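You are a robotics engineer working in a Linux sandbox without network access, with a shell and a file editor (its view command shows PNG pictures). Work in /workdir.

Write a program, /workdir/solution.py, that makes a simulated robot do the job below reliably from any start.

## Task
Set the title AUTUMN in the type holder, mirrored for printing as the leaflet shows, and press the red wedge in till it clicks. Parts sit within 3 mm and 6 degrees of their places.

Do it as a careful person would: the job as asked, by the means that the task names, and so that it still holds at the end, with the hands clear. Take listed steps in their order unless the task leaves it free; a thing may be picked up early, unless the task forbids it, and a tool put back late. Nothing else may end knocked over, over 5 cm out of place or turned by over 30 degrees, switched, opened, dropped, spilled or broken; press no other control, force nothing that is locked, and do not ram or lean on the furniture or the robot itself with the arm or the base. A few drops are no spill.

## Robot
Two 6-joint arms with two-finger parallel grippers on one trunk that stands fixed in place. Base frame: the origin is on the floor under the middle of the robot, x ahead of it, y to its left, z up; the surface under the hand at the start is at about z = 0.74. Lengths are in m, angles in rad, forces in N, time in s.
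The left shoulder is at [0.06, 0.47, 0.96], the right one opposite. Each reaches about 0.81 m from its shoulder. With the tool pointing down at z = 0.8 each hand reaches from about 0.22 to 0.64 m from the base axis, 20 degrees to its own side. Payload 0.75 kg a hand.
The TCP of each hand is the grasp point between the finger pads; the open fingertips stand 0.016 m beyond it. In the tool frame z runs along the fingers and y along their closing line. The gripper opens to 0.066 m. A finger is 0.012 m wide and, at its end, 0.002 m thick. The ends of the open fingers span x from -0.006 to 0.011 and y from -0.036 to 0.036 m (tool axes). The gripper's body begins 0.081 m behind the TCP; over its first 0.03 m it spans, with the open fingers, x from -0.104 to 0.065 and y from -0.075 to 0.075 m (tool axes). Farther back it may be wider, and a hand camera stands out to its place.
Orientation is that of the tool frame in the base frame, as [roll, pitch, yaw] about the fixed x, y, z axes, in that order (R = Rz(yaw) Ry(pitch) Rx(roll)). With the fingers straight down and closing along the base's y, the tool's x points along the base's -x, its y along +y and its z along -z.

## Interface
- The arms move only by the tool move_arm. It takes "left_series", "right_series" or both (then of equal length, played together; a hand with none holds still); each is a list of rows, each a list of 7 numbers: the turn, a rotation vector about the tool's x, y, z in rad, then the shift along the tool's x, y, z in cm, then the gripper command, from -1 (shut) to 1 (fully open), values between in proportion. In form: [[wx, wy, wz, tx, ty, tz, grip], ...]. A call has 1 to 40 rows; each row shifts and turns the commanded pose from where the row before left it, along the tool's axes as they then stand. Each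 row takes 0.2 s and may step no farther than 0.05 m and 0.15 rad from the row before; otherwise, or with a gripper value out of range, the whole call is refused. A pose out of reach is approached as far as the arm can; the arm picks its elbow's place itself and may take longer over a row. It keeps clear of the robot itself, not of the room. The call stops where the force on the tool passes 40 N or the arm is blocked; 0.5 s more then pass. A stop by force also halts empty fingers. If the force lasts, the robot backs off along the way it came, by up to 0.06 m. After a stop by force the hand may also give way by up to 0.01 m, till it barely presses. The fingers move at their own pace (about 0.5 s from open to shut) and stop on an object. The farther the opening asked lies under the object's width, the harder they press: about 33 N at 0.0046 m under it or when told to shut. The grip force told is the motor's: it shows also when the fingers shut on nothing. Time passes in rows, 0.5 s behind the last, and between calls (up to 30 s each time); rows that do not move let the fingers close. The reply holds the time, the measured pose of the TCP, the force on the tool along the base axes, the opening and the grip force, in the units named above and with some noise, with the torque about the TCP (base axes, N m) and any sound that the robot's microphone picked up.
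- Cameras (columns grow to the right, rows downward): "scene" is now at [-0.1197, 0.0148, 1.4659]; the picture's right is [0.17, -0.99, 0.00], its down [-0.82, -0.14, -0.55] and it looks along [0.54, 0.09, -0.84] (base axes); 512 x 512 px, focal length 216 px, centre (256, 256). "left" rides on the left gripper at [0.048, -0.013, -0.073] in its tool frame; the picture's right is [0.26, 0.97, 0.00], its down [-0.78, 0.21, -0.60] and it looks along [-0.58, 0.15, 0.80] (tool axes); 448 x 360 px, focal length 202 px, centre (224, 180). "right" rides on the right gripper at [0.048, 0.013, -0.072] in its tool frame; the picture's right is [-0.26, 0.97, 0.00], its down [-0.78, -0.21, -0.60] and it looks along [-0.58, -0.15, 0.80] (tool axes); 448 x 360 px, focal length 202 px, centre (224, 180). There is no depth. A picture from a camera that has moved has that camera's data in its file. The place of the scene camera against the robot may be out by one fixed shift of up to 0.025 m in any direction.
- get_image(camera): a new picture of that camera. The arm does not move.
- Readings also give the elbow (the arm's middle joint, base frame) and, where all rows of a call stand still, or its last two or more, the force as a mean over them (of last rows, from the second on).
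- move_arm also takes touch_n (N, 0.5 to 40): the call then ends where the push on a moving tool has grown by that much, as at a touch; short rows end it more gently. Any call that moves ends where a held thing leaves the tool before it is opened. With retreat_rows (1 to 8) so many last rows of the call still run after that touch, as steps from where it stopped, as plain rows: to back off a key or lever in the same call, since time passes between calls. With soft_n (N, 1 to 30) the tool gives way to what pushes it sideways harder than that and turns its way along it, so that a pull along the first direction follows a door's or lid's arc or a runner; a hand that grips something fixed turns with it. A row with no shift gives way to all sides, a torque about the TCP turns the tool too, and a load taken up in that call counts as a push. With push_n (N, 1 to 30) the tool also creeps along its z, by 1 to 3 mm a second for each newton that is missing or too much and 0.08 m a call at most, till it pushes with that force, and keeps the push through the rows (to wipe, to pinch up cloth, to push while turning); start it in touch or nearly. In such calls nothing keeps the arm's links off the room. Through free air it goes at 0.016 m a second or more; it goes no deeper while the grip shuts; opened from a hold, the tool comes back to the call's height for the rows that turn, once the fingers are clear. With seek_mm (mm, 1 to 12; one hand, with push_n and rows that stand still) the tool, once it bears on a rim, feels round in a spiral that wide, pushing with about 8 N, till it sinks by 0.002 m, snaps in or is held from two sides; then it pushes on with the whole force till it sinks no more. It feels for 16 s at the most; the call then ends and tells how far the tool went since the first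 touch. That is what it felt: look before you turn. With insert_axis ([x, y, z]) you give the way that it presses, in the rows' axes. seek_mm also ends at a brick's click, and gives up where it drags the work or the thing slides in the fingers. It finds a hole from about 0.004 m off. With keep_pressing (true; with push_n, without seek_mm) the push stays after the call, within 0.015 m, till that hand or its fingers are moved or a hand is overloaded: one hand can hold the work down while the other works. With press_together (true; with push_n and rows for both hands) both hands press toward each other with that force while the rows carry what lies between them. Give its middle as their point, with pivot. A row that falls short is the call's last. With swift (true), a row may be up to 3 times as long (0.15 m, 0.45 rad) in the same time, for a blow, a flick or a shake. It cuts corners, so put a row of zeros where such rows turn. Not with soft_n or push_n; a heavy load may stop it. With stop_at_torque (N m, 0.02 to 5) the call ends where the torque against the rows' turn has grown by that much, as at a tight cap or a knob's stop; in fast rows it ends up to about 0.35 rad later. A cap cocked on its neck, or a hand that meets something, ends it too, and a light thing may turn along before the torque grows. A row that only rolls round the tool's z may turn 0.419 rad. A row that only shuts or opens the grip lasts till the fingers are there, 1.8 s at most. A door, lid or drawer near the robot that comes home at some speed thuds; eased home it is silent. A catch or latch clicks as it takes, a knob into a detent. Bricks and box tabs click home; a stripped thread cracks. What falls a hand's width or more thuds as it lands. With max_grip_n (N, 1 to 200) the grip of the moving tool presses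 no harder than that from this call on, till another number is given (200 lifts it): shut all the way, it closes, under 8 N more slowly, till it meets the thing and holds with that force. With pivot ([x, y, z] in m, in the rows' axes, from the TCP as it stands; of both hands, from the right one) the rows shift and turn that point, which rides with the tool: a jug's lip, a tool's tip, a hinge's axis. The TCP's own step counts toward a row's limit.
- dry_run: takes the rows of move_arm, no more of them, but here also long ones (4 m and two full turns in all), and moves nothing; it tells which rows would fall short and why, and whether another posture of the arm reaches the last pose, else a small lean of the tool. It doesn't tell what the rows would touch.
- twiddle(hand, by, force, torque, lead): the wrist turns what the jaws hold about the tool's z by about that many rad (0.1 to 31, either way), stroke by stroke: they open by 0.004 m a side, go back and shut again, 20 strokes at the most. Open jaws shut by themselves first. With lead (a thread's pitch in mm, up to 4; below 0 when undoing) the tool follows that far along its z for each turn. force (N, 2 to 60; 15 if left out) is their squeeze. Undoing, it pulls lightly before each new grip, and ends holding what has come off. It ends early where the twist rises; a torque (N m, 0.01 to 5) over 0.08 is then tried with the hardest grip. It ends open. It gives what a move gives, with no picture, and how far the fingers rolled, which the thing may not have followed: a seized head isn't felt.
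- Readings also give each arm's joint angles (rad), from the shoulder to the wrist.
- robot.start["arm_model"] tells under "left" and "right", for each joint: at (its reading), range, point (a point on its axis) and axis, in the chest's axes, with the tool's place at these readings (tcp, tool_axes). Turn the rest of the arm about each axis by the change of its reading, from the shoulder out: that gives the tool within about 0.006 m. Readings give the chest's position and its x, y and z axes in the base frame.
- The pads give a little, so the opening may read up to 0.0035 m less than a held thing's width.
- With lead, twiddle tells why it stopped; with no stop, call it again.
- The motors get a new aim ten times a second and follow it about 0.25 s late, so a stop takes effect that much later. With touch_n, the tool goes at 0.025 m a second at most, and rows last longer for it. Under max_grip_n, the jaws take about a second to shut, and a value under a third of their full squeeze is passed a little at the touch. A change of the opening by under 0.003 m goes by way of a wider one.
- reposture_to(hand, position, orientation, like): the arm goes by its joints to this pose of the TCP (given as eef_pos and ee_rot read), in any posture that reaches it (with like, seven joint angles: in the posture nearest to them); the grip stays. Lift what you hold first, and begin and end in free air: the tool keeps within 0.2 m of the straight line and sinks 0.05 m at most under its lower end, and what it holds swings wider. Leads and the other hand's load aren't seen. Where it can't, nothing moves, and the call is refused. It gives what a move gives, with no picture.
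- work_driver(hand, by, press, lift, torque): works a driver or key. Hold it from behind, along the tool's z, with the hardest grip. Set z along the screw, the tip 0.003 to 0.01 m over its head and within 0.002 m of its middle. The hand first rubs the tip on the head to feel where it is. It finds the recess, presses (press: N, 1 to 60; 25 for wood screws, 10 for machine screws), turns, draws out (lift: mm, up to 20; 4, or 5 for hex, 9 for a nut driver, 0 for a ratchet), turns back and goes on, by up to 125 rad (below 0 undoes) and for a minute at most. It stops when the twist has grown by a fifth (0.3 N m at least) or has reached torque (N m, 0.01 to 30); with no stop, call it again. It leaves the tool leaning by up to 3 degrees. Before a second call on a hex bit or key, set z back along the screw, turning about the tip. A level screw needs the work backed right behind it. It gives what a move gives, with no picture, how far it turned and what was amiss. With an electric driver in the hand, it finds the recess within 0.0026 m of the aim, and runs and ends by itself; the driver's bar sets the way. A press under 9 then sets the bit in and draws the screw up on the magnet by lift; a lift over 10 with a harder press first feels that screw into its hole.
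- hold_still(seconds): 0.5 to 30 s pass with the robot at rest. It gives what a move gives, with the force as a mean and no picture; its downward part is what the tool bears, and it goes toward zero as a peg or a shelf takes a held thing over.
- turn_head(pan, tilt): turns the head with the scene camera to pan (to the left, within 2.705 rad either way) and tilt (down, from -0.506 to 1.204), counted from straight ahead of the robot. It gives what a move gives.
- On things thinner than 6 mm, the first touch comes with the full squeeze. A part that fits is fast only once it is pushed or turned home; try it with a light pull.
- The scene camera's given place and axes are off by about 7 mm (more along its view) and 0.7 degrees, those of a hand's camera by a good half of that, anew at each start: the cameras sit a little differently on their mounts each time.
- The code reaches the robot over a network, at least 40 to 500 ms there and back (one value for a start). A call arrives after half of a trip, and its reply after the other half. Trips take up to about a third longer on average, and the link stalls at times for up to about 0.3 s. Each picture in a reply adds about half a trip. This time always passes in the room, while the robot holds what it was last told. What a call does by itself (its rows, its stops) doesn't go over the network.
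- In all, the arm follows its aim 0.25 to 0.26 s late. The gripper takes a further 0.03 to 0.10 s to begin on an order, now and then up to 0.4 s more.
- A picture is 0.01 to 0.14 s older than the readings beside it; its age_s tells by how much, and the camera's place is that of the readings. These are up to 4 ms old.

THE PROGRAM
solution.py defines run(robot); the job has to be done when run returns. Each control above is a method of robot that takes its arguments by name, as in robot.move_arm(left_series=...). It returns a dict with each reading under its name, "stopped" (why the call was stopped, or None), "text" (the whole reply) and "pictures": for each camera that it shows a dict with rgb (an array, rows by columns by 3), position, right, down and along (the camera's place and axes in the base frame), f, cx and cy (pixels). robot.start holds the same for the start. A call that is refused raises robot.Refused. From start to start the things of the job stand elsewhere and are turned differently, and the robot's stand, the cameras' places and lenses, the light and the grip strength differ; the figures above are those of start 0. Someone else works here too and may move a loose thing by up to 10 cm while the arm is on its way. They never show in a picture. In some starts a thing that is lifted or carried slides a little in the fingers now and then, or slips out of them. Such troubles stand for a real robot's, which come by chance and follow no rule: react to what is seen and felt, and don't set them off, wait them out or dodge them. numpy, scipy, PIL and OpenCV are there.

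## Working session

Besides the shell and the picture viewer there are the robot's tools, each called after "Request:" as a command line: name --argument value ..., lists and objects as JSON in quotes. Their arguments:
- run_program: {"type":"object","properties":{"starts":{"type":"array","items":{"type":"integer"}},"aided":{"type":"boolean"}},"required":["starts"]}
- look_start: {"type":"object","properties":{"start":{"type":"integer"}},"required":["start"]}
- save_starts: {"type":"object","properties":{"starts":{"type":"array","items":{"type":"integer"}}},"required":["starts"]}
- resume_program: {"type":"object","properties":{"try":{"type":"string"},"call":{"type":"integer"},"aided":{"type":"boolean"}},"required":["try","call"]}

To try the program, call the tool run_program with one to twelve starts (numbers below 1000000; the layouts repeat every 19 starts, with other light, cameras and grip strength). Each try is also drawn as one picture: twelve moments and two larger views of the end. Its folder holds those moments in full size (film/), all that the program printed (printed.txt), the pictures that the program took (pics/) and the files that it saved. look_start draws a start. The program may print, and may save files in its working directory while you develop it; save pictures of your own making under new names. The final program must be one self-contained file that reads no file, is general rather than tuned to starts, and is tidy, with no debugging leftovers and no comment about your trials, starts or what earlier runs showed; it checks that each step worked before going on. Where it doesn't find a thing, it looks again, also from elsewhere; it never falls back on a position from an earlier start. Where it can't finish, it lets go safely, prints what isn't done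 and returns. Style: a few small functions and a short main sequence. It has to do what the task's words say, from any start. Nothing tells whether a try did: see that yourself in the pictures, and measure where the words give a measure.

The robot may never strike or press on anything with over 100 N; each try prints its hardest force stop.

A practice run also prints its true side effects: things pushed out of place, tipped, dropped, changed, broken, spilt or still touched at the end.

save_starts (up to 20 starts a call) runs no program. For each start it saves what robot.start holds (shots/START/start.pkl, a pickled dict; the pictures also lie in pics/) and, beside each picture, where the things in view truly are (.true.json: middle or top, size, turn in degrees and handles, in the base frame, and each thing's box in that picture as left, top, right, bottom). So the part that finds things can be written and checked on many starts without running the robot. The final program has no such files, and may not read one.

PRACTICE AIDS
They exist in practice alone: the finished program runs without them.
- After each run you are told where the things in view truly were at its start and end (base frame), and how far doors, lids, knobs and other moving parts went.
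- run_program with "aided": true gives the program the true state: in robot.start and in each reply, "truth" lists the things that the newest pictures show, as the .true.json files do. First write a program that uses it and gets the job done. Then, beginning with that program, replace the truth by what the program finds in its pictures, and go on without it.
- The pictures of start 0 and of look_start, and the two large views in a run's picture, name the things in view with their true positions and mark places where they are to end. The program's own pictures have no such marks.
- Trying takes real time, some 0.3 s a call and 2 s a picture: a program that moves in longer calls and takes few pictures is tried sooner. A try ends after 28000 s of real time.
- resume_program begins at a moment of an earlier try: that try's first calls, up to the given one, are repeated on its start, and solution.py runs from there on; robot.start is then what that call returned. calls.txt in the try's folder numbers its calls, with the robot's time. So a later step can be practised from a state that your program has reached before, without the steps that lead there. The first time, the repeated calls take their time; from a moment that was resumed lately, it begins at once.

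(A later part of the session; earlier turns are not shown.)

```bash
cd /workdir; cat src/p1*.py src/p2*.py src/p3*.py
```

```text
"""Sets the title AUTUMN, mirrored, in the type holder and presses the wedge in till it clicks.

The hand cameras measure every thing by its edges, and one Kalman filter keeps the things' poses
together with the errors of the arms' readings. Poses are 4 x 4 matrices, in metres and radians.
"""
import itertools
from collections import namedtuple

import cv2
import numpy as np
from numpy.linalg import inv, norm
from scipy.spatial.transform import Rotation

MM, DEG = 1e-3, np.pi / 180
TABLE = 0.74
TITLE = "AUTUMN"


# ---------------------------------------------------------------- geometry

def pose(shift=(0, 0, 0), turn=(0, 0, 0)):
    T = np.eye(4)
    T[:3, :3], T[:3, 3] = cv2.Rodrigues(np.array(turn, float))[0], shift
    return T


def roll(angle):
    return pose(turn=(angle, 0, 0))


def pitch(angle):
    return pose(turn=(0, angle, 0))


def yaw(angle):
    return pose(turn=(0, 0, angle))


def gap(A, B):
    """Shift and turn that lead from pose A to pose B, in A's axes."""
    D = inv(A) @ B
    return np.r_[D[:3, 3], cv2.Rodrigues(D[:3, :3])[0].ravel()]


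def apply(T, points):
    return np.asarray(points) @ T[:3, :3].T + T[:3, 3]


def grid(*axes):
    return np.stack(np.meshgrid(*axes, indexing="ij"), -1).reshape(-1, len(axes)).astype(float)


def spread(mm, deg):
    """Standard deviations of a pose, from millimetres and degrees."""
    return np.r_[np.ones(3) * mm * MM, np.ones(3) * deg * DEG]


# ---------------------------------------------------------------- the arms' kinematics

SIGN = {"left": -1, "right": 1}
UPPER_ARM, FOREARM, HAND, CRANK = 0.30594, 0.3, 0.1998, 0.1974


def shoulder(side):
    return np.array([0.06, -0.47 * SIGN[side], 0.96])


def forward(side, q):
    s = SIGN[side]
    elbow = pose(shoulder(side), (0, 0, s * q[0])) @ pitch(q[1] + CRANK) @ pose((0, 0, UPPER_ARM), (0, q[2] - CRANK, 0))
    return elbow @ pose((0, 0, FOREARM), (0, 0, s * q[3])) @ pitch(q[4]) @ pose((0, 0, HAND), (0, 0, s * q[5]))


def inverse(side, T):
    """Joint angles for a tool pose; the elbow comes out straight where the pose is too far."""
    s, wrist = SIGN[side], T[:3, 3] - HAND * T[:3, 2] - shoulder(side)
    bend = np.arccos(np.clip((wrist @ wrist - UPPER_ARM ** 2 - FOREARM ** 2) / (2 * UPPER_ARM * FOREARM), -1, 1))
    swing = np.arctan2(wrist[1], wrist[0])
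    lift = np.arccos(wrist[2] / norm(wrist)) - np.arctan2(FOREARM * np.sin(bend), UPPER_ARM + FOREARM * np.cos(bend))
    W = (yaw(swing) @ pitch(lift + bend)).T @ T
    return np.array([s * swing, lift - CRANK, bend + CRANK, s * np.arctan2(W[1, 2], W[0, 2]),
                     np.arccos(np.clip(W[2, 2], -1, 1)), s * np.arctan2(W[2, 1], -W[2, 0])])


# ---------------------------------------------------------------- shapes (given in mm)

WIDTH = dict(A=25, U=23, T=21, M=31, N=27, W=35, V=19, wedge=14)
DEPTH, BODY, TYPE_HIGH = 30, 21, 23
FLOOR, RAIL_TOP, RAIL_IN, RAIL_OUT, STOP, END = 13, 22, 16, 23.3, 84, 97
WEDGE_PROFILE = [-3.5, 0, 3.5, 0, 7, 8, 7, 19.5, -7, 19.5, -7, 8]
GLYPHS = dict(
    A=[[-2, 12.6, 1.8, 12.6, 9.6, -10.5, 11.4, -10.7, 11.4, -12.5, 4.6, -12.5, 4.6, -10.7, 6.9, -10.3, 5, -4.2, -2.2, -4.2,
        -3.9, -10.3, -1.4, -10.7, -1.4, -12.5, -10.6, -12.5, -10.6, -10.7, -8.7, -10.2], [1.3, 7.2, -1.2, -1.9, 4.1, -1.9]],
    U=[[-10, 12.5, -3, 12.5, -3, 10.6, -5.2, 10.2, -5.2, -5, -3.8, -8, -1, -9.2, 2, -8, 3.3, -5, 3.3, 10.2, 0.6, 10.6, 0.6, 12.5,
        10.3, 12.5, 10.3, 10.6, 8.4, 10.2, 8.4, -5, 6.5, -9.7, 3.5, -11.9, 0, -12.5, -3.5, -11.7, -6, -9.3, -7.5, -5, -7.5, 10.2, -10, 10.6]],
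    T=[[-9.2, 12.5, 9.2, 12.5, 9.2, 5.2, 7.4, 5.2, 6.6, 9.7, 2.4, 9.7, 2.4, -10.1, 5.3, -10.6, 5.3, -12.5, -5.3, -12.5, -5.3, -10.6,
        -2.4, -10.1, -2.4, 9.7, -6.6, 9.7, -7.4, 5.2, -9.2, 5.2]],
    M=[[-14.2, 12.5, -6, 12.5, 0.2, -2.5, 5.7, 12.5, 14, 12.5, 14, 10.6, 11.2, 10, 11.2, -10, 14, -10.6, 14, -12.5, 6, -12.5, 6, -10.6,
        8.8, -10, 8.8, 6, 2, -12.5, 0.3, -12.5, -6.4, 5.8, -6.4, -10, -3.5, -10.6, -3.5, -12.5, -14.2, -12.5, -14.2, -10.6, -11.7, -10,
        -11.7, 10, -14.2, 10.6]],
    N=[[-12, 12.5, -3.5, 12.5, -3.5, 10.6, -6.3, 10, -6.3, -1.7, 4.5, 12.5, 12.2, 12.5, 12.2, 10.6, 9.1, 10, 9.1, -10, 12.2, -10.6,
        12.2, -12.5, 3.7, -12.5, 3.7, -10.6, 6.4, -10, 6.3, 6.2, -6.3, -12.5, -8.9, -12.5, -8.9, 10, -12, 10.6]],
    W=[[-16.1, 12.5, -8.4, 12.5, -8.4, 10.6, -11.2, 10, -7.9, -2, -2.9, 10.4, -0.6, 10.4, 4.7, -2, 8.8, 10, 6.2, 10.6, 6.2, 12.5,
        16.1, 12.5, 16.1, 10.6, 14.2, 10, 7.2, -12.5, 4.8, -12.5, -0.4, 1.8, -5.4, -12.5, -7.8, -12.5, -14, 10, -16.1, 10.6]],
    V=[[-8, 12.5, -3.4, 12.5, -3.4, 10.6, -4.5, 10, -1.2, -3, 2.5, 10, 1.2, 10.6, 1.2, 12.5, 8, 12.5, 8, 10.6, 6.8, 10, 0.9, -12.5,
        -0.9, -12.5, -6.7, 10, -8, 10.6]])

# Mixes of red, green and blue that are greater inside an outline than outside; GREY: either way.
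WARM, RED, INK, DARK, GREY = (0.7, 0, -0.7), (0.4, -0.8, 0.4), (-0.7, 0, 0.7), (-0.08, -0.08, -0.08), (0, 0, 0)

# edges: per short piece its two ends, the normals of its two faces and its tint. solids: boxes that hide things.
Shape = namedtuple("Shape", "edges solids corners glyph")


def edge(a, b, normal, other_normal, tint, length=4):
    ends = np.linspace(a, b, int(np.ceil(norm(np.subtract(b, a)) / length)) + 1) * MM
    return [(p, q, normal, other_normal, tint) for p, q in zip(ends, ends[1:])]


def prism(outline, low, high, tint, length=4):
    """Edge pieces of an upright prism whose outline runs clockwise."""
    points, pieces = np.reshape(outline, (-1, 2)).astype(float), []
    normals = [np.array([a[1] - b[1], b[0] - a[0], 0]) / norm(b - a) for a, b in zip(points, np.roll(points, -1, 0))]
    for i, (a, b) in enumerate(zip(points, np.roll(points, -1, 0))):
        if norm(b - a) > 2:
            pieces += edge([*a, high], [*b, high], normals[i], (0, 0, 1), tint, length)
            pieces += edge([*a, low], [*b, low], normals[i], (0, 0, -1), tint, length)
        if high - low > 5:
            pieces += edge([*a, low], [*a, high], normals[i], normals[i - 1], tint, length)
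    return pieces


def box(x, y, z, tint, length=4):
    return prism([x[0], y[0], x[0], y[1], x[1], y[1], x[1], y[0]], *z, tint, length)


def block_shape(letter):
    body = ((-WIDTH[letter] / 2, WIDTH[letter] / 2), (-DEPTH / 2, DEPTH / 2), (0, BODY))
    edges = box(*body, WARM) + [piece for line in GLYPHS[letter] for piece in prism(line, BODY, TYPE_HIGH, INK)]
    glyph = [[np.c_[np.reshape(line, (-1, 2)), np.full(len(line) // 2, z)] * MM for line in GLYPHS[letter]] for z in (BODY, TYPE_HIGH)]
    return Shape(np.array(edges), np.array([body]) * MM, grid(*body) * MM, glyph)


def wedge_shape():
    profile = np.reshape(WEDGE_PROFILE, (-1, 2))[::-1]
    edges = np.array(prism(profile, -14.5, 14.5, RED))
    edges[:, :4] = apply(roll(np.pi / 2), edges[:, :4])
    corners = np.array([(x, y, z) for x, z in profile for y in (-14.5, 14.5)])
    return Shape(edges, np.array([((-7, 7), (-14.5, 14.5), (0, 19.5))]) * MM, corners * MM, [])


def holder_shape():
    parts = [((-END, END), (-30, 30), (0, FLOOR), GREY), ((STOP, END), (-RAIL_IN, RAIL_IN), (FLOOR, 26.5), WARM),
             ((-END, END), (RAIL_IN, RAIL_OUT), (FLOOR, RAIL_TOP), GREY), ((-END, -STOP), (-RAIL_IN, RAIL_IN), (FLOOR, RAIL_TOP), RED),
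             ((-END, END), (-RAIL_OUT, -RAIL_IN), (FLOOR, RAIL_TOP), GREY)]
    edges = np.array([piece for part in parts for piece in box(*part, 8 if part[3] is GREY else 4)])
    off_table = edges[:, :2, 2].max(1) > 0
    return Shape(edges[off_table], np.array([part[:3] for part in parts]) * MM, grid((-END, END), (-30, 30), (0, 27)) * MM, [])


FINGER_BACK, FINGER_FRONT = ((-2.9, 0.1, 15), (-18.9, 4.5, -30)), ((7, 3.2, 15), (12.7, 14.3, -12))


def finger_points(points, opening, sign):
    """Points of one finger, given outward from its pad, in the tool's frame (mm)."""
    return (np.array(points, float) + (0, opening / MM / 2, 0)) * (1, sign, 1)


def fingers_shape(opening):
    """The lines where the fingers stand out against the table, as the hand's camera sees them."""
    edges = []
    for s in (-1, 1):
        for line, outward in ((FINGER_BACK, (0, -s, 0)), (FINGER_FRONT, (0, 0.3 * s, 1)), (((-1.4, 0, 16), (5.5, 0, 16)), (0, -s, 1))):
            edges += edge(*finger_points(line, opening, s), outward, (0, 0, 0), DARK)
    return Shape(np.array(edges), [], None, [])


SHAPES = {**{letter: block_shape(letter) for letter in GLYPHS}, "wedge": wedge_shape(), "holder": holder_shape()}


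# ---------------------------------------------------------------- measuring in one picture

Fit = namedtuple("Fit", "pose rows misses matched count")


class View:
    """A hand camera's picture, balanced to grey, with its colour classes. Poses here are in the camera's frame."""

    def __init__(self, picture):
        rgb = picture["rgb"].astype(np.float32)
        pixels = rgb.reshape(-1, 3)[::7] + 1
        pale = pixels[np.ptp(pixels, axis=1) < 0.25 * pixels.max(1)]
        pale = pale[pale.sum(1) >= 0.6 * np.percentile(pale.sum(1), 95)]
        self.rgb = rgb / np.median(pale / pale.mean(1, keepdims=True), axis=0) * (160 / np.median(pale))
        self.rgb = self.rgb.astype(np.float32)
        self.focal, self.centre = picture["f"], np.array([picture["cx"], picture["cy"]]) - 0.5
        r, g, b = cv2.GaussianBlur(self.rgb, (0, 0), 0.6).transpose(2, 0, 1)
        self.warmth, self.redness = (r - b) / (r + 15), (r - 2 * g + b) / (r + 15)
        self.free = np.ones(rgb.shape[:2], np.uint8)
        relief = cv2.morphologyEx(g, cv2.MORPH_GRADIENT, np.ones((3, 3)))
        self.plain = (self.warmth < 0.16) & (g > 75) & (relief < 16)

    @property
    def bare(self):
        """The pixels that show an even, pale surface."""
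        return self.plain * self.free

    def project(self, points):
        return points[..., :2] / np.maximum(points[..., 2:], 0.01) * self.focal + self.centre

    def sample(self, image, pixels):
        """Values of an image at these pixels, zero outside it."""
        u, v = np.round(pixels).astype(int).T
        inside = (u > 2) & (v > 2) & (u < image.shape[1] - 3) & (v < image.shape[0] - 3)
        return image[v * inside, u * inside] * inside

    def cover(self, points, margin):
        """Rules out the pixels behind the hull of these points."""
        hull = cv2.convexHull(np.round(self.project(points)).astype(np.int32))
        cv2.fillConvexPoly(self.free, hull, 0)
        cv2.polylines(self.free, [hull], True, 0, 2 * margin + 1)


def hidden(points, blockers):
    """Which points lie behind one of the (shape, pose) pairs."""
    behind = np.zeros(len(points), bool)
    for shape, T in blockers:
        eye, local = inv(T)[:3, 3], apply(inv(T), points)
        for solid in shape.solids:
            passes = (solid + (0.1 * MM, -0.1 * MM) - local[..., None]) / (eye - local + 1e-12)[..., None]
            behind |= np.maximum(passes.min(2).max(1), 0) < np.minimum(passes.max(2).min(1), 1)
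    return behind


def visible_edges(view, shape, T, blockers, masked):
    """The edge pieces that should show, and whether each lies on an outline or is a crease."""
    edges = shape.edges
    middle = edges[:, :2].mean(1)
    front = np.einsum("nfk,nk->nf", edges[:, 2:4], inv(T)[:3, 3] - middle) > 0
    outline = (front[:, 0] != front[:, 1]) | ~edges[:, 3].any(1)
    keep = outline | (front.all(1) & (edges[:, 4, 0] >= 0))
    ends = apply(T, edges[:, :2])
    pixels = view.project(ends)
    keep &= (ends[..., 2].min(1) > 0.025) & (norm(pixels[:, 0] - pixels[:, 1], axis=1) > 1.2)
    keep &= view.sample(view.free if masked else np.ones_like(view.free), pixels.mean(1)) > 0
    keep[keep] = ~hidden(ends[keep].reshape(-1, 3), blockers + [(shape, T)]).reshape(-1, 2).any(1)
    return edges[keep], outline[keep]


def find_edges(view, edges, outline, T, radius):
    """Looks across each piece for its step in colour: gives normals, the steps' places along them, and weights."""
    ends = view.project(apply(T, edges[:, :2]))
    along, middle = ends[:, 1] - ends[:, 0], ends.mean(1)
    normal = along[:, ::-1] * (1, -1) / norm(along, axis=1, keepdims=True)
    outside = view.project(apply(T, edges[:, :2].mean(1) + MM * edges[:, 2:4].sum(1))) - middle
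    normal *= np.where((outside * normal).sum(1, keepdims=True) < 0, -1, 1)
    offsets = np.arange(-2 * radius - 3, 2 * radius + 4) / 2
    xy = middle[:, None, None] + normal[:, None, None] * offsets[:, None, None] + along[:, None, None] * np.linspace(-0.35, 0.35, 4)[:, None]
    strip = cv2.remap(view.rgb, xy.reshape(len(edges), -1, 2).astype(np.float32), None, cv2.INTER_CUBIC, borderMode=cv2.BORDER_REPLICATE)
    profile = strip.reshape(len(edges), len(offsets), -1, 3).mean(2)
    fall = profile[:, :-2] - profile[:, 2:]
    signed = outline & edges[:, 4].any(1)
    step = np.where(signed[:, None], np.einsum("nok,nk->no", fall, edges[:, 4]), np.abs(fall.mean(2)))
    before, here, after = step[:, :-2], step[:, 1:-1], step[:, 2:]
    merit = np.minimum(here, 25) * (here >= before) * (here > after) * np.exp(-(offsets[2:-2] / radius) ** 2)
    best = np.arange(len(edges)), merit.argmax(1)
    offset = offsets[2:-2][best[1]] + 0.25 * (before - after)[best] / np.minimum((before - 2 * here + after)[best], -1e-6)
    weight = np.minimum(here[best] / 12, 1) * (merit[best] > 2) * np.where(outline | ~edges[:, 4].any(1), 1, 0.4)
    return normal, (middle * normal).sum(1) + np.where(weight > 0, offset, 0), weight


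def fit_edges(view, shape, guess, doubt, blockers, radii, masked=True):
    """Moves a shape from a guess (with that covariance) onto its edges in the picture."""
    T, stiffness = guess, inv(doubt)
    edges, outline = visible_edges(view, shape, T, blockers, masked)
    for n, radius in enumerate(radii):
        if n == len(radii) - 2:
            edges, outline = visible_edges(view, shape, T, blockers, masked)
        if len(edges) < 8:
            return Fit(guess, None, None, 0, 0)
        normal, place, weight = find_edges(view, edges, outline, T, radius)
        middle = edges[:, :2].mean(1)
        for scale in (radius / 2, radius / 3, radius / 4):
            points = apply(T, middle)
            miss = place - (view.project(points) * normal).sum(1)
            pull = np.c_[normal, -(normal * points[:, :2]).sum(1) / points[:, 2]] * view.focal / points[:, 2:] @ T[:3, :3]
            trust = weight / np.sqrt(1 + (miss / scale) ** 2) / (0.3 + scale)
            rows, misses = np.c_[pull, np.cross(middle, pull)] * trust[:, None], miss * trust
            change = np.linalg.solve(rows.T @ rows + stiffness, rows.T @ misses - stiffness @ gap(guess, T))
            T = T @ pose(change[:3], change[3:])
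    Q, R = np.linalg.qr(rows)
    sharp = outline | ~edges[:, 4].any(1)
    matched = ((weight > 0) & (np.abs(miss) < 0.9))[sharp]
    return Fit(T, R, Q.T @ (misses - rows @ change), matched.mean() if sharp.any() else 0, sharp.sum())


def evidence(view, kind):
    """From +1 where a pixel has the colour of this kind of part to -1 where it hasn't."""
    if kind == "wedge":
        return np.clip((view.redness - 0.3) / 0.15, -1, 1)
    return np.clip(np.minimum((view.warmth - 0.31) / 0.14, (0.3 - view.redness) / 0.1), -1, 1)


def sketch(view, shape, T, corner, size):
    """The share of each pixel of a square window that shows the part's own colour."""
    def pixels(points):
        return np.round(((view.project(apply(T, points)) - corner) * 3 + 1) * 16).astype(np.int32)

    canvas = np.zeros((3 * size, 3 * size), np.uint8)
    cv2.fillConvexPoly(canvas, cv2.convexHull(pixels(shape.corners)), 255, shift=4)
    if inv(T)[2, 3] > BODY * MM:
        for layer in shape.glyph:
            cv2.fillPoly(canvas, [pixels(line) for line in layer], 0, shift=4)
    return cv2.resize(canvas, (size, size), interpolation=cv2.INTER_AREA).astype(np.float32) / 255


def match_sketches(view, guesses, usable):
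    """Slides each (kind, pose) guess over one spot of the picture: gives (gain, kind, pose), the best first."""
    kind, T = guesses[0]
    centre = apply(T, SHAPES[kind].corners.mean(0))
    scale = view.focal * norm(centre) / centre[2] ** 2
    half, play = min(int(0.027 * scale), 90), min(int(0.011 * scale), 30)
    corner = np.round(view.project(centre)).astype(int) - half
    window = (2 * (half + play),) * 2
    shift = np.float32([[1, 0, play - corner[0]], [0, 1, play - corner[1]]])
    seen, weight = (cv2.warpAffine(image.astype(np.float32), shift, window) for image in (evidence(view, kind), usable))
    found = []
    for kind, T in guesses:
        drawn = sketch(view, SHAPES[kind], T, corner, 2 * half)
        _, gain, _, best = cv2.minMaxLoc(cv2.matchTemplate(seen * weight, drawn, cv2.TM_CCORR))
        under = weight[best[1]:best[1] + 2 * half, best[0]:best[0] + 2 * half]
        gain += (under * drawn * (1 - drawn)).sum()
        found.append((gain, kind, pose(np.r_[np.subtract(best, play) * centre[2] / view.focal, 0]) @ T))
    return sorted(found, key=lambda entry: -entry[0])


def blobs(mask, smallest=25):
    """Middles and areas of the patches of a mask."""
    mask = cv2.morphologyEx(mask.astype(np.uint8), cv2.MORPH_CLOSE, np.ones((3, 3)))
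    _, _, stats, middles = cv2.connectedComponentsWithStats(mask)
    return [(middle, area) for middle, area in zip(middles[1:], stats[1:, 4]) if area >= smallest]
```

```bash
cd /workdir; cat src/p4*.py src/p5*.py src/p6*.py
```

```text
# ---------------------------------------------------------------- what is known

class Belief:
    """A Kalman filter over small errors; each user owns some of its columns."""

    def __init__(self):
        self.x, self.P = np.zeros(0), np.zeros((0, 0))

    def add(self, sigma):
        cols = np.arange(len(sigma)) + len(self.x)
        self.x, self.P = np.pad(self.x, (0, len(sigma))), np.pad(self.P, (0, len(sigma)))
        self.blur(cols, sigma)
        return cols

    def blur(self, cols, sigma, keep=1.0):
        """Keeps that share of these errors and adds new doubt to them."""
        self.x[cols] *= keep
        self.P[cols] *= keep
        self.P[:, cols] *= keep
        self.P[cols, cols] += np.square(sigma)

    def expect(self, predict, cols):
        """A predicted pose, its slope in the errors, and its covariance."""
        T, slope = predict(), np.zeros((6, len(self.x)))
        for col in cols:
            self.x[col] += 1e-3
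            slope[:, col] = gap(T, predict()) / 1e-3
            self.x[col] -= 1e-3
        return T, slope, slope @ self.P @ slope.T

    def absorb(self, predict, cols, fit, sigma, gate=30):
        """Takes in a fitted pose, unless it is too far from the predicted one."""
        T, slope, doubt = self.expect(predict, cols)
        surprise = fit.rows @ gap(T, fit.pose) + fit.misses
        weight = inv(fit.rows @ (doubt + np.diag(sigma ** 2)) @ fit.rows.T + np.eye(6))
        if surprise @ weight @ surprise > gate:
            return False
        link = self.P @ (fit.rows @ slope).T
        self.x += link @ weight @ surprise
        self.P -= link @ weight @ link.T
        self.P = (self.P + self.P.T) / 2
        return True


LYING = spread((6, 6, 0.1), (0.1, 0.1, 8))


class Thing:
    """The holder or a part. It rides with its parent: an arm, the holder, or nothing."""

    def __init__(self, belief, kind, T):
        self.belief, self.kind, self.own = belief, kind, belief.add(np.zeros(6))
        self.clarity, self.seen = 0, False
        self.put(T, LYING)

    @property
    def shape(self):
        return SHAPES[self.kind]

    @property
    def cols(self):
        return np.r_[self.own, self.parent.cols] if self.parent else self.own

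    def put(self, T, sigma, parent=None):
        self.base, self.parent = T, parent
        self.belief.blur(self.own, sigma, keep=0)

    def local(self):
        error = self.belief.x[self.own]
        T = pose(turn=error[3:]) @ self.base
        T[:3, 3] = self.base[:3, 3] + error[:3]
        return T

    def pose(self):
        return self.parent.pose() @ self.local() if self.parent else self.local()

    def top(self):
        return apply(self.pose(), self.shape.corners)[:, 2].max() + (TYPE_HIGH - BODY) * MM * bool(self.shape.glyph)


# ---------------------------------------------------------------- an arm

class Setback(Exception):
    """A step didn't work: look again and begin it anew."""


WOBBLE = spread(0.7, 0.3)
JOINT_RANGE = np.array([(-1.2, 2.4), (-1.5, 1.19), (0.35, 2.9), (-2.95, 2.95), (0.3, 2.1), (-2.95, 2.95)])


def camera_mount(side):
    s = SIGN[side]
    T = pose((0.0483, 0.013 * s, -0.0724))
    T[:3, :3] = Rotation.from_matrix([[-0.2558 * s, -0.776, -0.5767], [0.9667, -0.2053 * s, -0.1526 * s], [0, -0.5965, 0.8026]]).as_matrix()
    return T


class Arm:
    """q holds the motors' angles and aim their command, which friction makes them trail by `lead`."""

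    def __init__(self, robot, side, belief):
        self.robot, self.side, self.belief = robot, side, belief
        self.cols = belief.add(np.r_[np.array([0.8, 0.6, 0.7, 2.8, 2.3, 2.3]) * DEG, spread(4, 0.1), spread(1.3, 0.3), WOBBLE])
        self.mount_cols = belief.add(spread((2, 2, 5), 0.4))
        self.nominal_mount = camera_mount(side)
        self.q = None
        self.read(robot.start)
        self.aim, self.heading, self.grip = self.q.copy(), np.zeros(6), 1.0
        self.lead = {1: np.array([4, 4, 12, 5, 2, 11]) / 1000, -1: np.array([-4, -24, -4, -5, -7, -11]) / 1000}

    def read(self, reply):
        """Takes the motors' angles and the opening from a reply."""
        T = pose(reply[self.side + "_eef_pos"], Rotation.from_euler("xyz", reply[self.side + "_ee_rot"]).as_rotvec())
        q = inverse(self.side, T)
        if self.q is not None:
            keep = np.exp(-norm(q - self.q) / 0.7)
            self.belief.blur(self.cols[-6:], WOBBLE * np.sqrt(1 - keep ** 2) + spread(0.05, 0.02), keep)
        self.q, self.opening, self.reply = q, reply[self.side + "_grip_width"], reply

    def pose(self, q=None):
        """Where the tool truly is at these motor angles."""
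        e = self.belief.x[self.cols]
        tool = forward(self.side, (self.q if q is None else q) + e[:6])
        return pose(e[6:9], e[9:12]) @ tool @ pose(e[12:15] + e[18:21], e[15:18] + e[21:24])

    def angles(self, T):
        """The motor angles that truly bring the tool to a pose."""
        e = self.belief.x[self.cols]
        return inverse(self.side, inv(pose(e[6:9], e[9:12])) @ T @ inv(pose(e[12:15] + e[18:21], e[15:18] + e[21:24]))) - e[:6]

    def reserve(self, T):
        """How far the joints stay from their limits at a pose; below zero it is out of reach."""
        q = self.angles(T)
        return min((q - JOINT_RANGE[:, 0]).min(), (JOINT_RANGE[:, 1] - q).min())

    def mount(self):
        e = self.belief.x[self.mount_cols]
        return self.nominal_mount @ pose(e[:3], e[3:])

    def camera(self, q=None):
        return self.pose(q) @ self.mount()

    def send(self, aims, pace=0.03):
        """Leads the command through these joint angles, at most `pace` metres a row."""
        rows, T = [], forward(self.side, self.aim)
        for aim in aims:
            count = max(norm(gap(T, forward(self.side, aim))[:3]) / pace, np.abs(aim - self.aim).sum() / 0.14)
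            for q in np.linspace(self.aim, aim, int(count) + 2)[1:]:
                change = gap(T, forward(self.side, q))
                rows.append([*change[3:].tolist(), *(100 * change[:3]).tolist(), self.grip])
                T = forward(self.side, q)
            self.aim = aim
        rows.append([0] * 6 + [self.grip])
        for first in range(0, len(rows), 40):
            self.read(self.robot.move_arm(**{self.side + "_series": rows[first:first + 40]}))
            if self.reply["stopped"] or "out of reach" in self.reply["text"]:
                self.aim, self.heading = self.q.copy(), np.zeros(6)
                raise Setback(f"the {self.side} arm was stopped: {self.reply['stopped'] or 'out of reach'}")

    def follow(self, path, pace=0.03):
        """Moves through these motor angles, taking up each joint's friction as it turns round."""
        aims, aim, before = [], self.aim, self.q
        for start, end in zip([self.q] + path, path):
            heading = np.where(np.abs(end - start) > 2e-4, np.sign(end - start), self.heading)
            lead = np.where(heading > 0, self.lead[1], self.lead[-1])
            aim = np.where(heading == self.heading, aim, start + lead)
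            aims += [aim] * bool(np.abs(aim - (aims or [self.aim])[-1]).max() > 0.006) + [aim + end - start]
            aim, before, self.heading = aims[-1], start, heading
        self.send(aims, pace)
        for way, lead in self.lead.items():
            slid = (self.heading == way) & ((self.q - before) * way > 0.002) & (np.abs(path[-1] - self.q) < 0.012)
            lead[slid] += 0.6 * (self.aim - self.q - lead)[slid]

    def settle(self, target, tolerance=0.3 * MM, tries=5):
        """Creeps up on a pose. The stiff wrist is left alone where it is nearly right."""
        for _ in range(tries):
            T, change = self.pose(), self.angles(target) - self.q
            change[3:][np.abs(change[3:]) < 0.006] = 0
            if norm(gap(T, target)[:3]) < tolerance and not change[3:].any():
                return
            reached = self.pose(self.q + change)
            slope = np.array([gap(reached, self.pose(self.q + change + step))[:3] for step in np.eye(6)[:3] * 1e-3]).T / 1e-3
            change[:3] += np.linalg.solve(slope, gap(reached, target)[:3])
            self.follow([self.q + change], pace=0.006)

    def set_opening(self, opening):
        self.grip = float(np.clip(opening / 0.033 - 1, -1, 1))
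        self.send([])


# ---------------------------------------------------------------- the things on the table

FINGER_HULL = [*FINGER_BACK, *FINGER_FRONT, (-3, 0, 16), (7, 0, 16), (-31, 8, -65), (16, 18, -26), (10, 70, -26), (-31, 70, -65)]
GOOD_MATCH = 0.6


class World:
    def __init__(self, robot):
        self.belief = Belief()
        self.arms = [Arm(robot, side, self.belief) for side in SIGN]
        self.robot, self.holder, self.parts = robot, None, []
        self.active, self.shots = None, []
        self.fixtures, self.roomy = np.zeros((2, *MAP_SIZE), np.float32)

    def things(self):
        return self.parts + [self.holder] * (self.holder is not None)

    def heights(self, but=None):
        """A map of how high things stand over the table."""
        heights = self.fixtures.copy()
        standing = [thing for thing in self.things() if thing is not but and not isinstance(thing.parent, Arm)]
        for thing in sorted(standing, key=Thing.top):
            draw_thing(heights, thing, thing.top() - TABLE, 2)
        return np.maximum(heights, self.fixtures)

    def held(self, arm):
        return [thing for thing in self.things() if thing.parent is arm]

    def look(self, arm):
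        view = self.study(arm, self.robot.get_image(camera=arm.side)["pictures"][arm.side])
        self.shots = self.shots[-30:] + [(view, arm, arm.q)]

    def observation(self, arm, thing):
        """How a thing's pose in the arm's camera follows from the errors, and from which."""
        return lambda: inv(arm.camera()) @ thing.pose(), np.unique(np.r_[arm.cols, arm.mount_cols, thing.cols])

    def blockers(self, arm, but=None):
        return [(thing.shape, inv(arm.camera()) @ thing.pose()) for thing in self.things() if thing is not but]

    def absorb(self, arm, thing, fit):
        far = norm(fit.pose[:3, 3])
        return self.belief.absorb(*self.observation(arm, thing), fit, spread(0.1 + 2 * far, 0.15 if thing is self.holder else 0.7))

    def study(self, arm, picture):
        """Brings all that is known up to date with a picture from this arm's camera."""
        view = View(picture)
        self.measure_fingers(view, arm)
        for thing in self.things():
            thing.seen = False
        if not (self.holder and self.follow(view, arm, self.holder)):
            self.find_holder(view, arm)
        for part in self.parts:
            self.follow(view, arm, part)
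        self.find_parts(view, arm)
        return view

    def measure_fingers(self, view, arm):
        """Finds how the camera sits against the empty fingers, and masks them."""
        observation = lambda: inv(arm.mount()), arm.mount_cols
        guess, _, doubt = self.belief.expect(*observation)
        if np.trace(doubt[:3, :3]) > (0.3 * MM) ** 2 and not self.held(arm):
            fit = fit_edges(view, fingers_shape(arm.opening), guess, doubt + np.diag(spread(0.3, 0.1) ** 2), [], (14, 10, 6, 3, 2, 2))
            if fit.matched > GOOD_MATCH:
                self.belief.absorb(*observation, fit, spread(0.25, 0.1))
        for s in (-1, 1):
            view.cover(apply(inv(arm.mount()), finger_points(FINGER_HULL, arm.opening, s) * MM), 3)

    def follow(self, view, arm, thing):
        """Measures a known thing near where it is expected."""
        if not view.sample(np.ones_like(view.free), view.project(apply(inv(arm.camera()) @ thing.pose(), thing.shape.corners))).any():
            return False
        guess, _, doubt = self.belief.expect(*self.observation(arm, thing))
        if np.trace(doubt[:3, :3]) > (10 * MM) ** 2:
            return False
        fit = self.best_fit(view, thing.kind, guess, doubt, self.blockers(arm, thing), thing.parent is not arm)
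        thing.seen = fit.matched > GOOD_MATCH and fit.count > 20 and self.absorb(arm, thing, fit)
        thing.fit = fit
        return thing.seen

    def best_fit(self, view, kind, guess, doubt, blockers, masked=True):
        """Fits from the guess and, unless that is plainly right, from beside it: parallel edges can mislead."""
        doubt, fits = doubt + np.diag(spread(0.7, 0.5) ** 2), []
        for shift in ((0, 0), (0, 3), (0, -3), (3, 0), (-3, 0)):
            start = guess @ pose((shift[0] * MM, shift[1] * MM, 0))
            fits.append(fit_edges(view, SHAPES[kind], start, doubt, blockers, (5, 4, 3, 2, 2), masked))
            if fits[-1].matched > 0.8 or fits[0].count < 15:
                break
        return max(fits, key=lambda fit: fit.matched)

    def on_level(self, view, arm, pixel, height):
        """The point at that height over the table that a pixel shows; None if that is no place for work."""
        camera = arm.camera()
        ray = camera[:3, :3] @ np.r_[(pixel - view.centre) / view.focal, 1]
        point = camera[:3, 3] + ray * (TABLE + height - camera[2, 3]) / ray[2]
        within = 0.15 < point[0] < 0.7 and abs(point[1]) < 0.5 and at(self.fixtures, point) < LEAFLET_HEIGHT / 3
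        return point if within and ray[2] < -0.5 * norm(ray) else None

    def find_holder(self, view, arm):
        """Looks for a red and a brass stop at the holder's length from each other."""
        ends = [[self.on_level(view, arm, middle, 0.021) for middle, _ in blobs(mask * view.free)]
                for mask in (view.redness > 0.35, (view.redness < -0.07) & (view.warmth > 0.4))]
        for red, brass in itertools.product(*ends):
            if red is None or brass is None or abs(norm(brass - red) / ((STOP + END) * MM) - 1) > 0.2:
                continue
            eye = arm.camera()[:3, 3]
            middle = eye + ((red + brass) / 2 - eye) * (STOP + END) * MM / norm(brass - red)
            guess = pose(middle - (0, 0, 0.021)) @ yaw(np.arctan2(*(brass - red)[1::-1]))
            fit = self.best_fit(view, "holder", inv(arm.camera()) @ guess, np.diag(spread(5, 4) ** 2), [])
            if fit.matched > GOOD_MATCH and fit.count > 60:
                self.holder = self.holder or Thing(self.belief, "holder", guess)
                self.holder.fit = fit
                self.holder.seen = self.absorb(arm, self.holder, fit) or self.settle(arm, self.holder, fit)
                return

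    def settle(self, arm, thing, fit):
        """Takes a thing as lying on the table where a fit shows it."""
        T = arm.camera() @ fit.pose
        thing.put(pose((T[0, 3], T[1, 3], TABLE)) @ yaw(np.arctan2(T[1, 0], T[0, 0])), LYING)
        return self.absorb(arm, thing, fit)

    def unexplained(self, view, arm, things):
        """The free pixels that none of these things covers."""
        free, view.free = view.free, view.free.copy()
        for thing in things:
            view.cover(apply(inv(arm.camera()) @ thing.pose(), thing.shape.corners), 2)
        usable, view.free = view.free, free
        return usable

    def find_parts(self, view, arm):
        """Reads the wooden and red patches that no known thing accounts for, and forgets parts that are gone."""
        for kinds, high in ((list(GLYPHS), 0.015), (["wedge"], 0.012)):
            known = [thing for thing in self.things() if thing.parent or thing is self.holder
                     or thing.seen and thing.clarity > 0.75 * self.clarity(view, inv(arm.camera()) @ thing.pose())]
            usable = self.unexplained(view, arm, known)
            for middle, area in blobs((evidence(view, kinds[0]) > 0) * usable):
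                point = self.on_level(view, arm, middle, high)
                if point is not None:
                    point[2] = TABLE
                    size = area / (MM * self.clarity(view, inv(arm.camera()) @ pose(point))) ** 2
                    if 200 < size < 3200:
                        self.read_part(view, arm, kinds, point, usable)
        for part in list(self.parts):
            if not part.seen and not part.parent and self.is_gone(view, arm, part):
                self.parts.remove(part)

    @staticmethod
    def clarity(view, T):
        """Pixels per metre on a level face at this pose."""
        return view.focal * np.sqrt(abs(T[:3, 2] @ T[:3, 3]) / max(T[2, 3], 0.03) ** 3)

    def read_part(self, view, arm, kinds, point, usable):
        """Finds which part lies at a point, and how. A reading from a clearer view isn't overruled."""
        to_camera = inv(arm.camera())
        clarity = self.clarity(view, to_camera @ pose(point))
        old = next((part for part in self.parts if not part.parent and part.kind in kinds and norm(part.pose()[:3, 3] - point) < 0.028), None)
        if old and clarity < 0.8 * old.clarity:
            kinds = [old.kind]
        guesses = [(kind, to_camera @ pose(point) @ yaw(angle * DEG)) for kind in kinds for angle in range(0, 360, 10)]
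        blockers = [(thing.shape, to_camera @ thing.pose()) for thing in self.things() if thing.seen and thing is not old]
        rough = [(kind, fit_edges(view, SHAPES[kind], T, np.diag(spread(3, (2, 2, 5)) ** 2), blockers, (3, 2, 2)).pose)
                 for _, kind, T in match_sketches(view, guesses, usable)[:4]]
        _, kind, T = match_sketches(view, rough, usable)[0]
        if kind == "wedge" and old and gap(to_camera @ old.pose(), T)[5] ** 2 > 2.4:
            T = T @ yaw(np.pi)
        fit = fit_edges(view, SHAPES[kind], T, np.diag(spread(3, 2) ** 2), blockers, (2, 2, 2))
        if fit.matched < 0.7 or view.sample(view.free, view.project(apply(fit.pose, SHAPES[kind].corners))).mean() < 0.7:
            return
        part = old or Thing(self.belief, kind, arm.camera() @ fit.pose)
        same = old and old.kind == kind and abs(gap(to_camera @ old.pose(), fit.pose)[5]) < 0.3
        part.kind, part.clarity, part.fit = kind, max(clarity, part.clarity if same else 0), fit
        part.seen = same and (part.seen or self.absorb(arm, part, fit)) or self.settle(arm, part, fit)
        if part.seen and not old:
            self.parts.append(part)

    def is_gone(self, view, arm, part):
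        """Whether the place of a part is in plain view and shows nothing of its colour."""
        points = apply(inv(arm.camera()) @ part.pose(), (part.shape.corners * 3 + part.shape.corners.mean(0)) / 4)
        pixels = view.project(points)
        in_view = (view.sample(view.free, pixels) > 0) & ~hidden(points, self.blockers(arm, part))
        return in_view.all() and points[:, 2].max() < 0.3 and (view.sample(evidence(view, part.kind), pixels) > 0).mean() < 0.2
```

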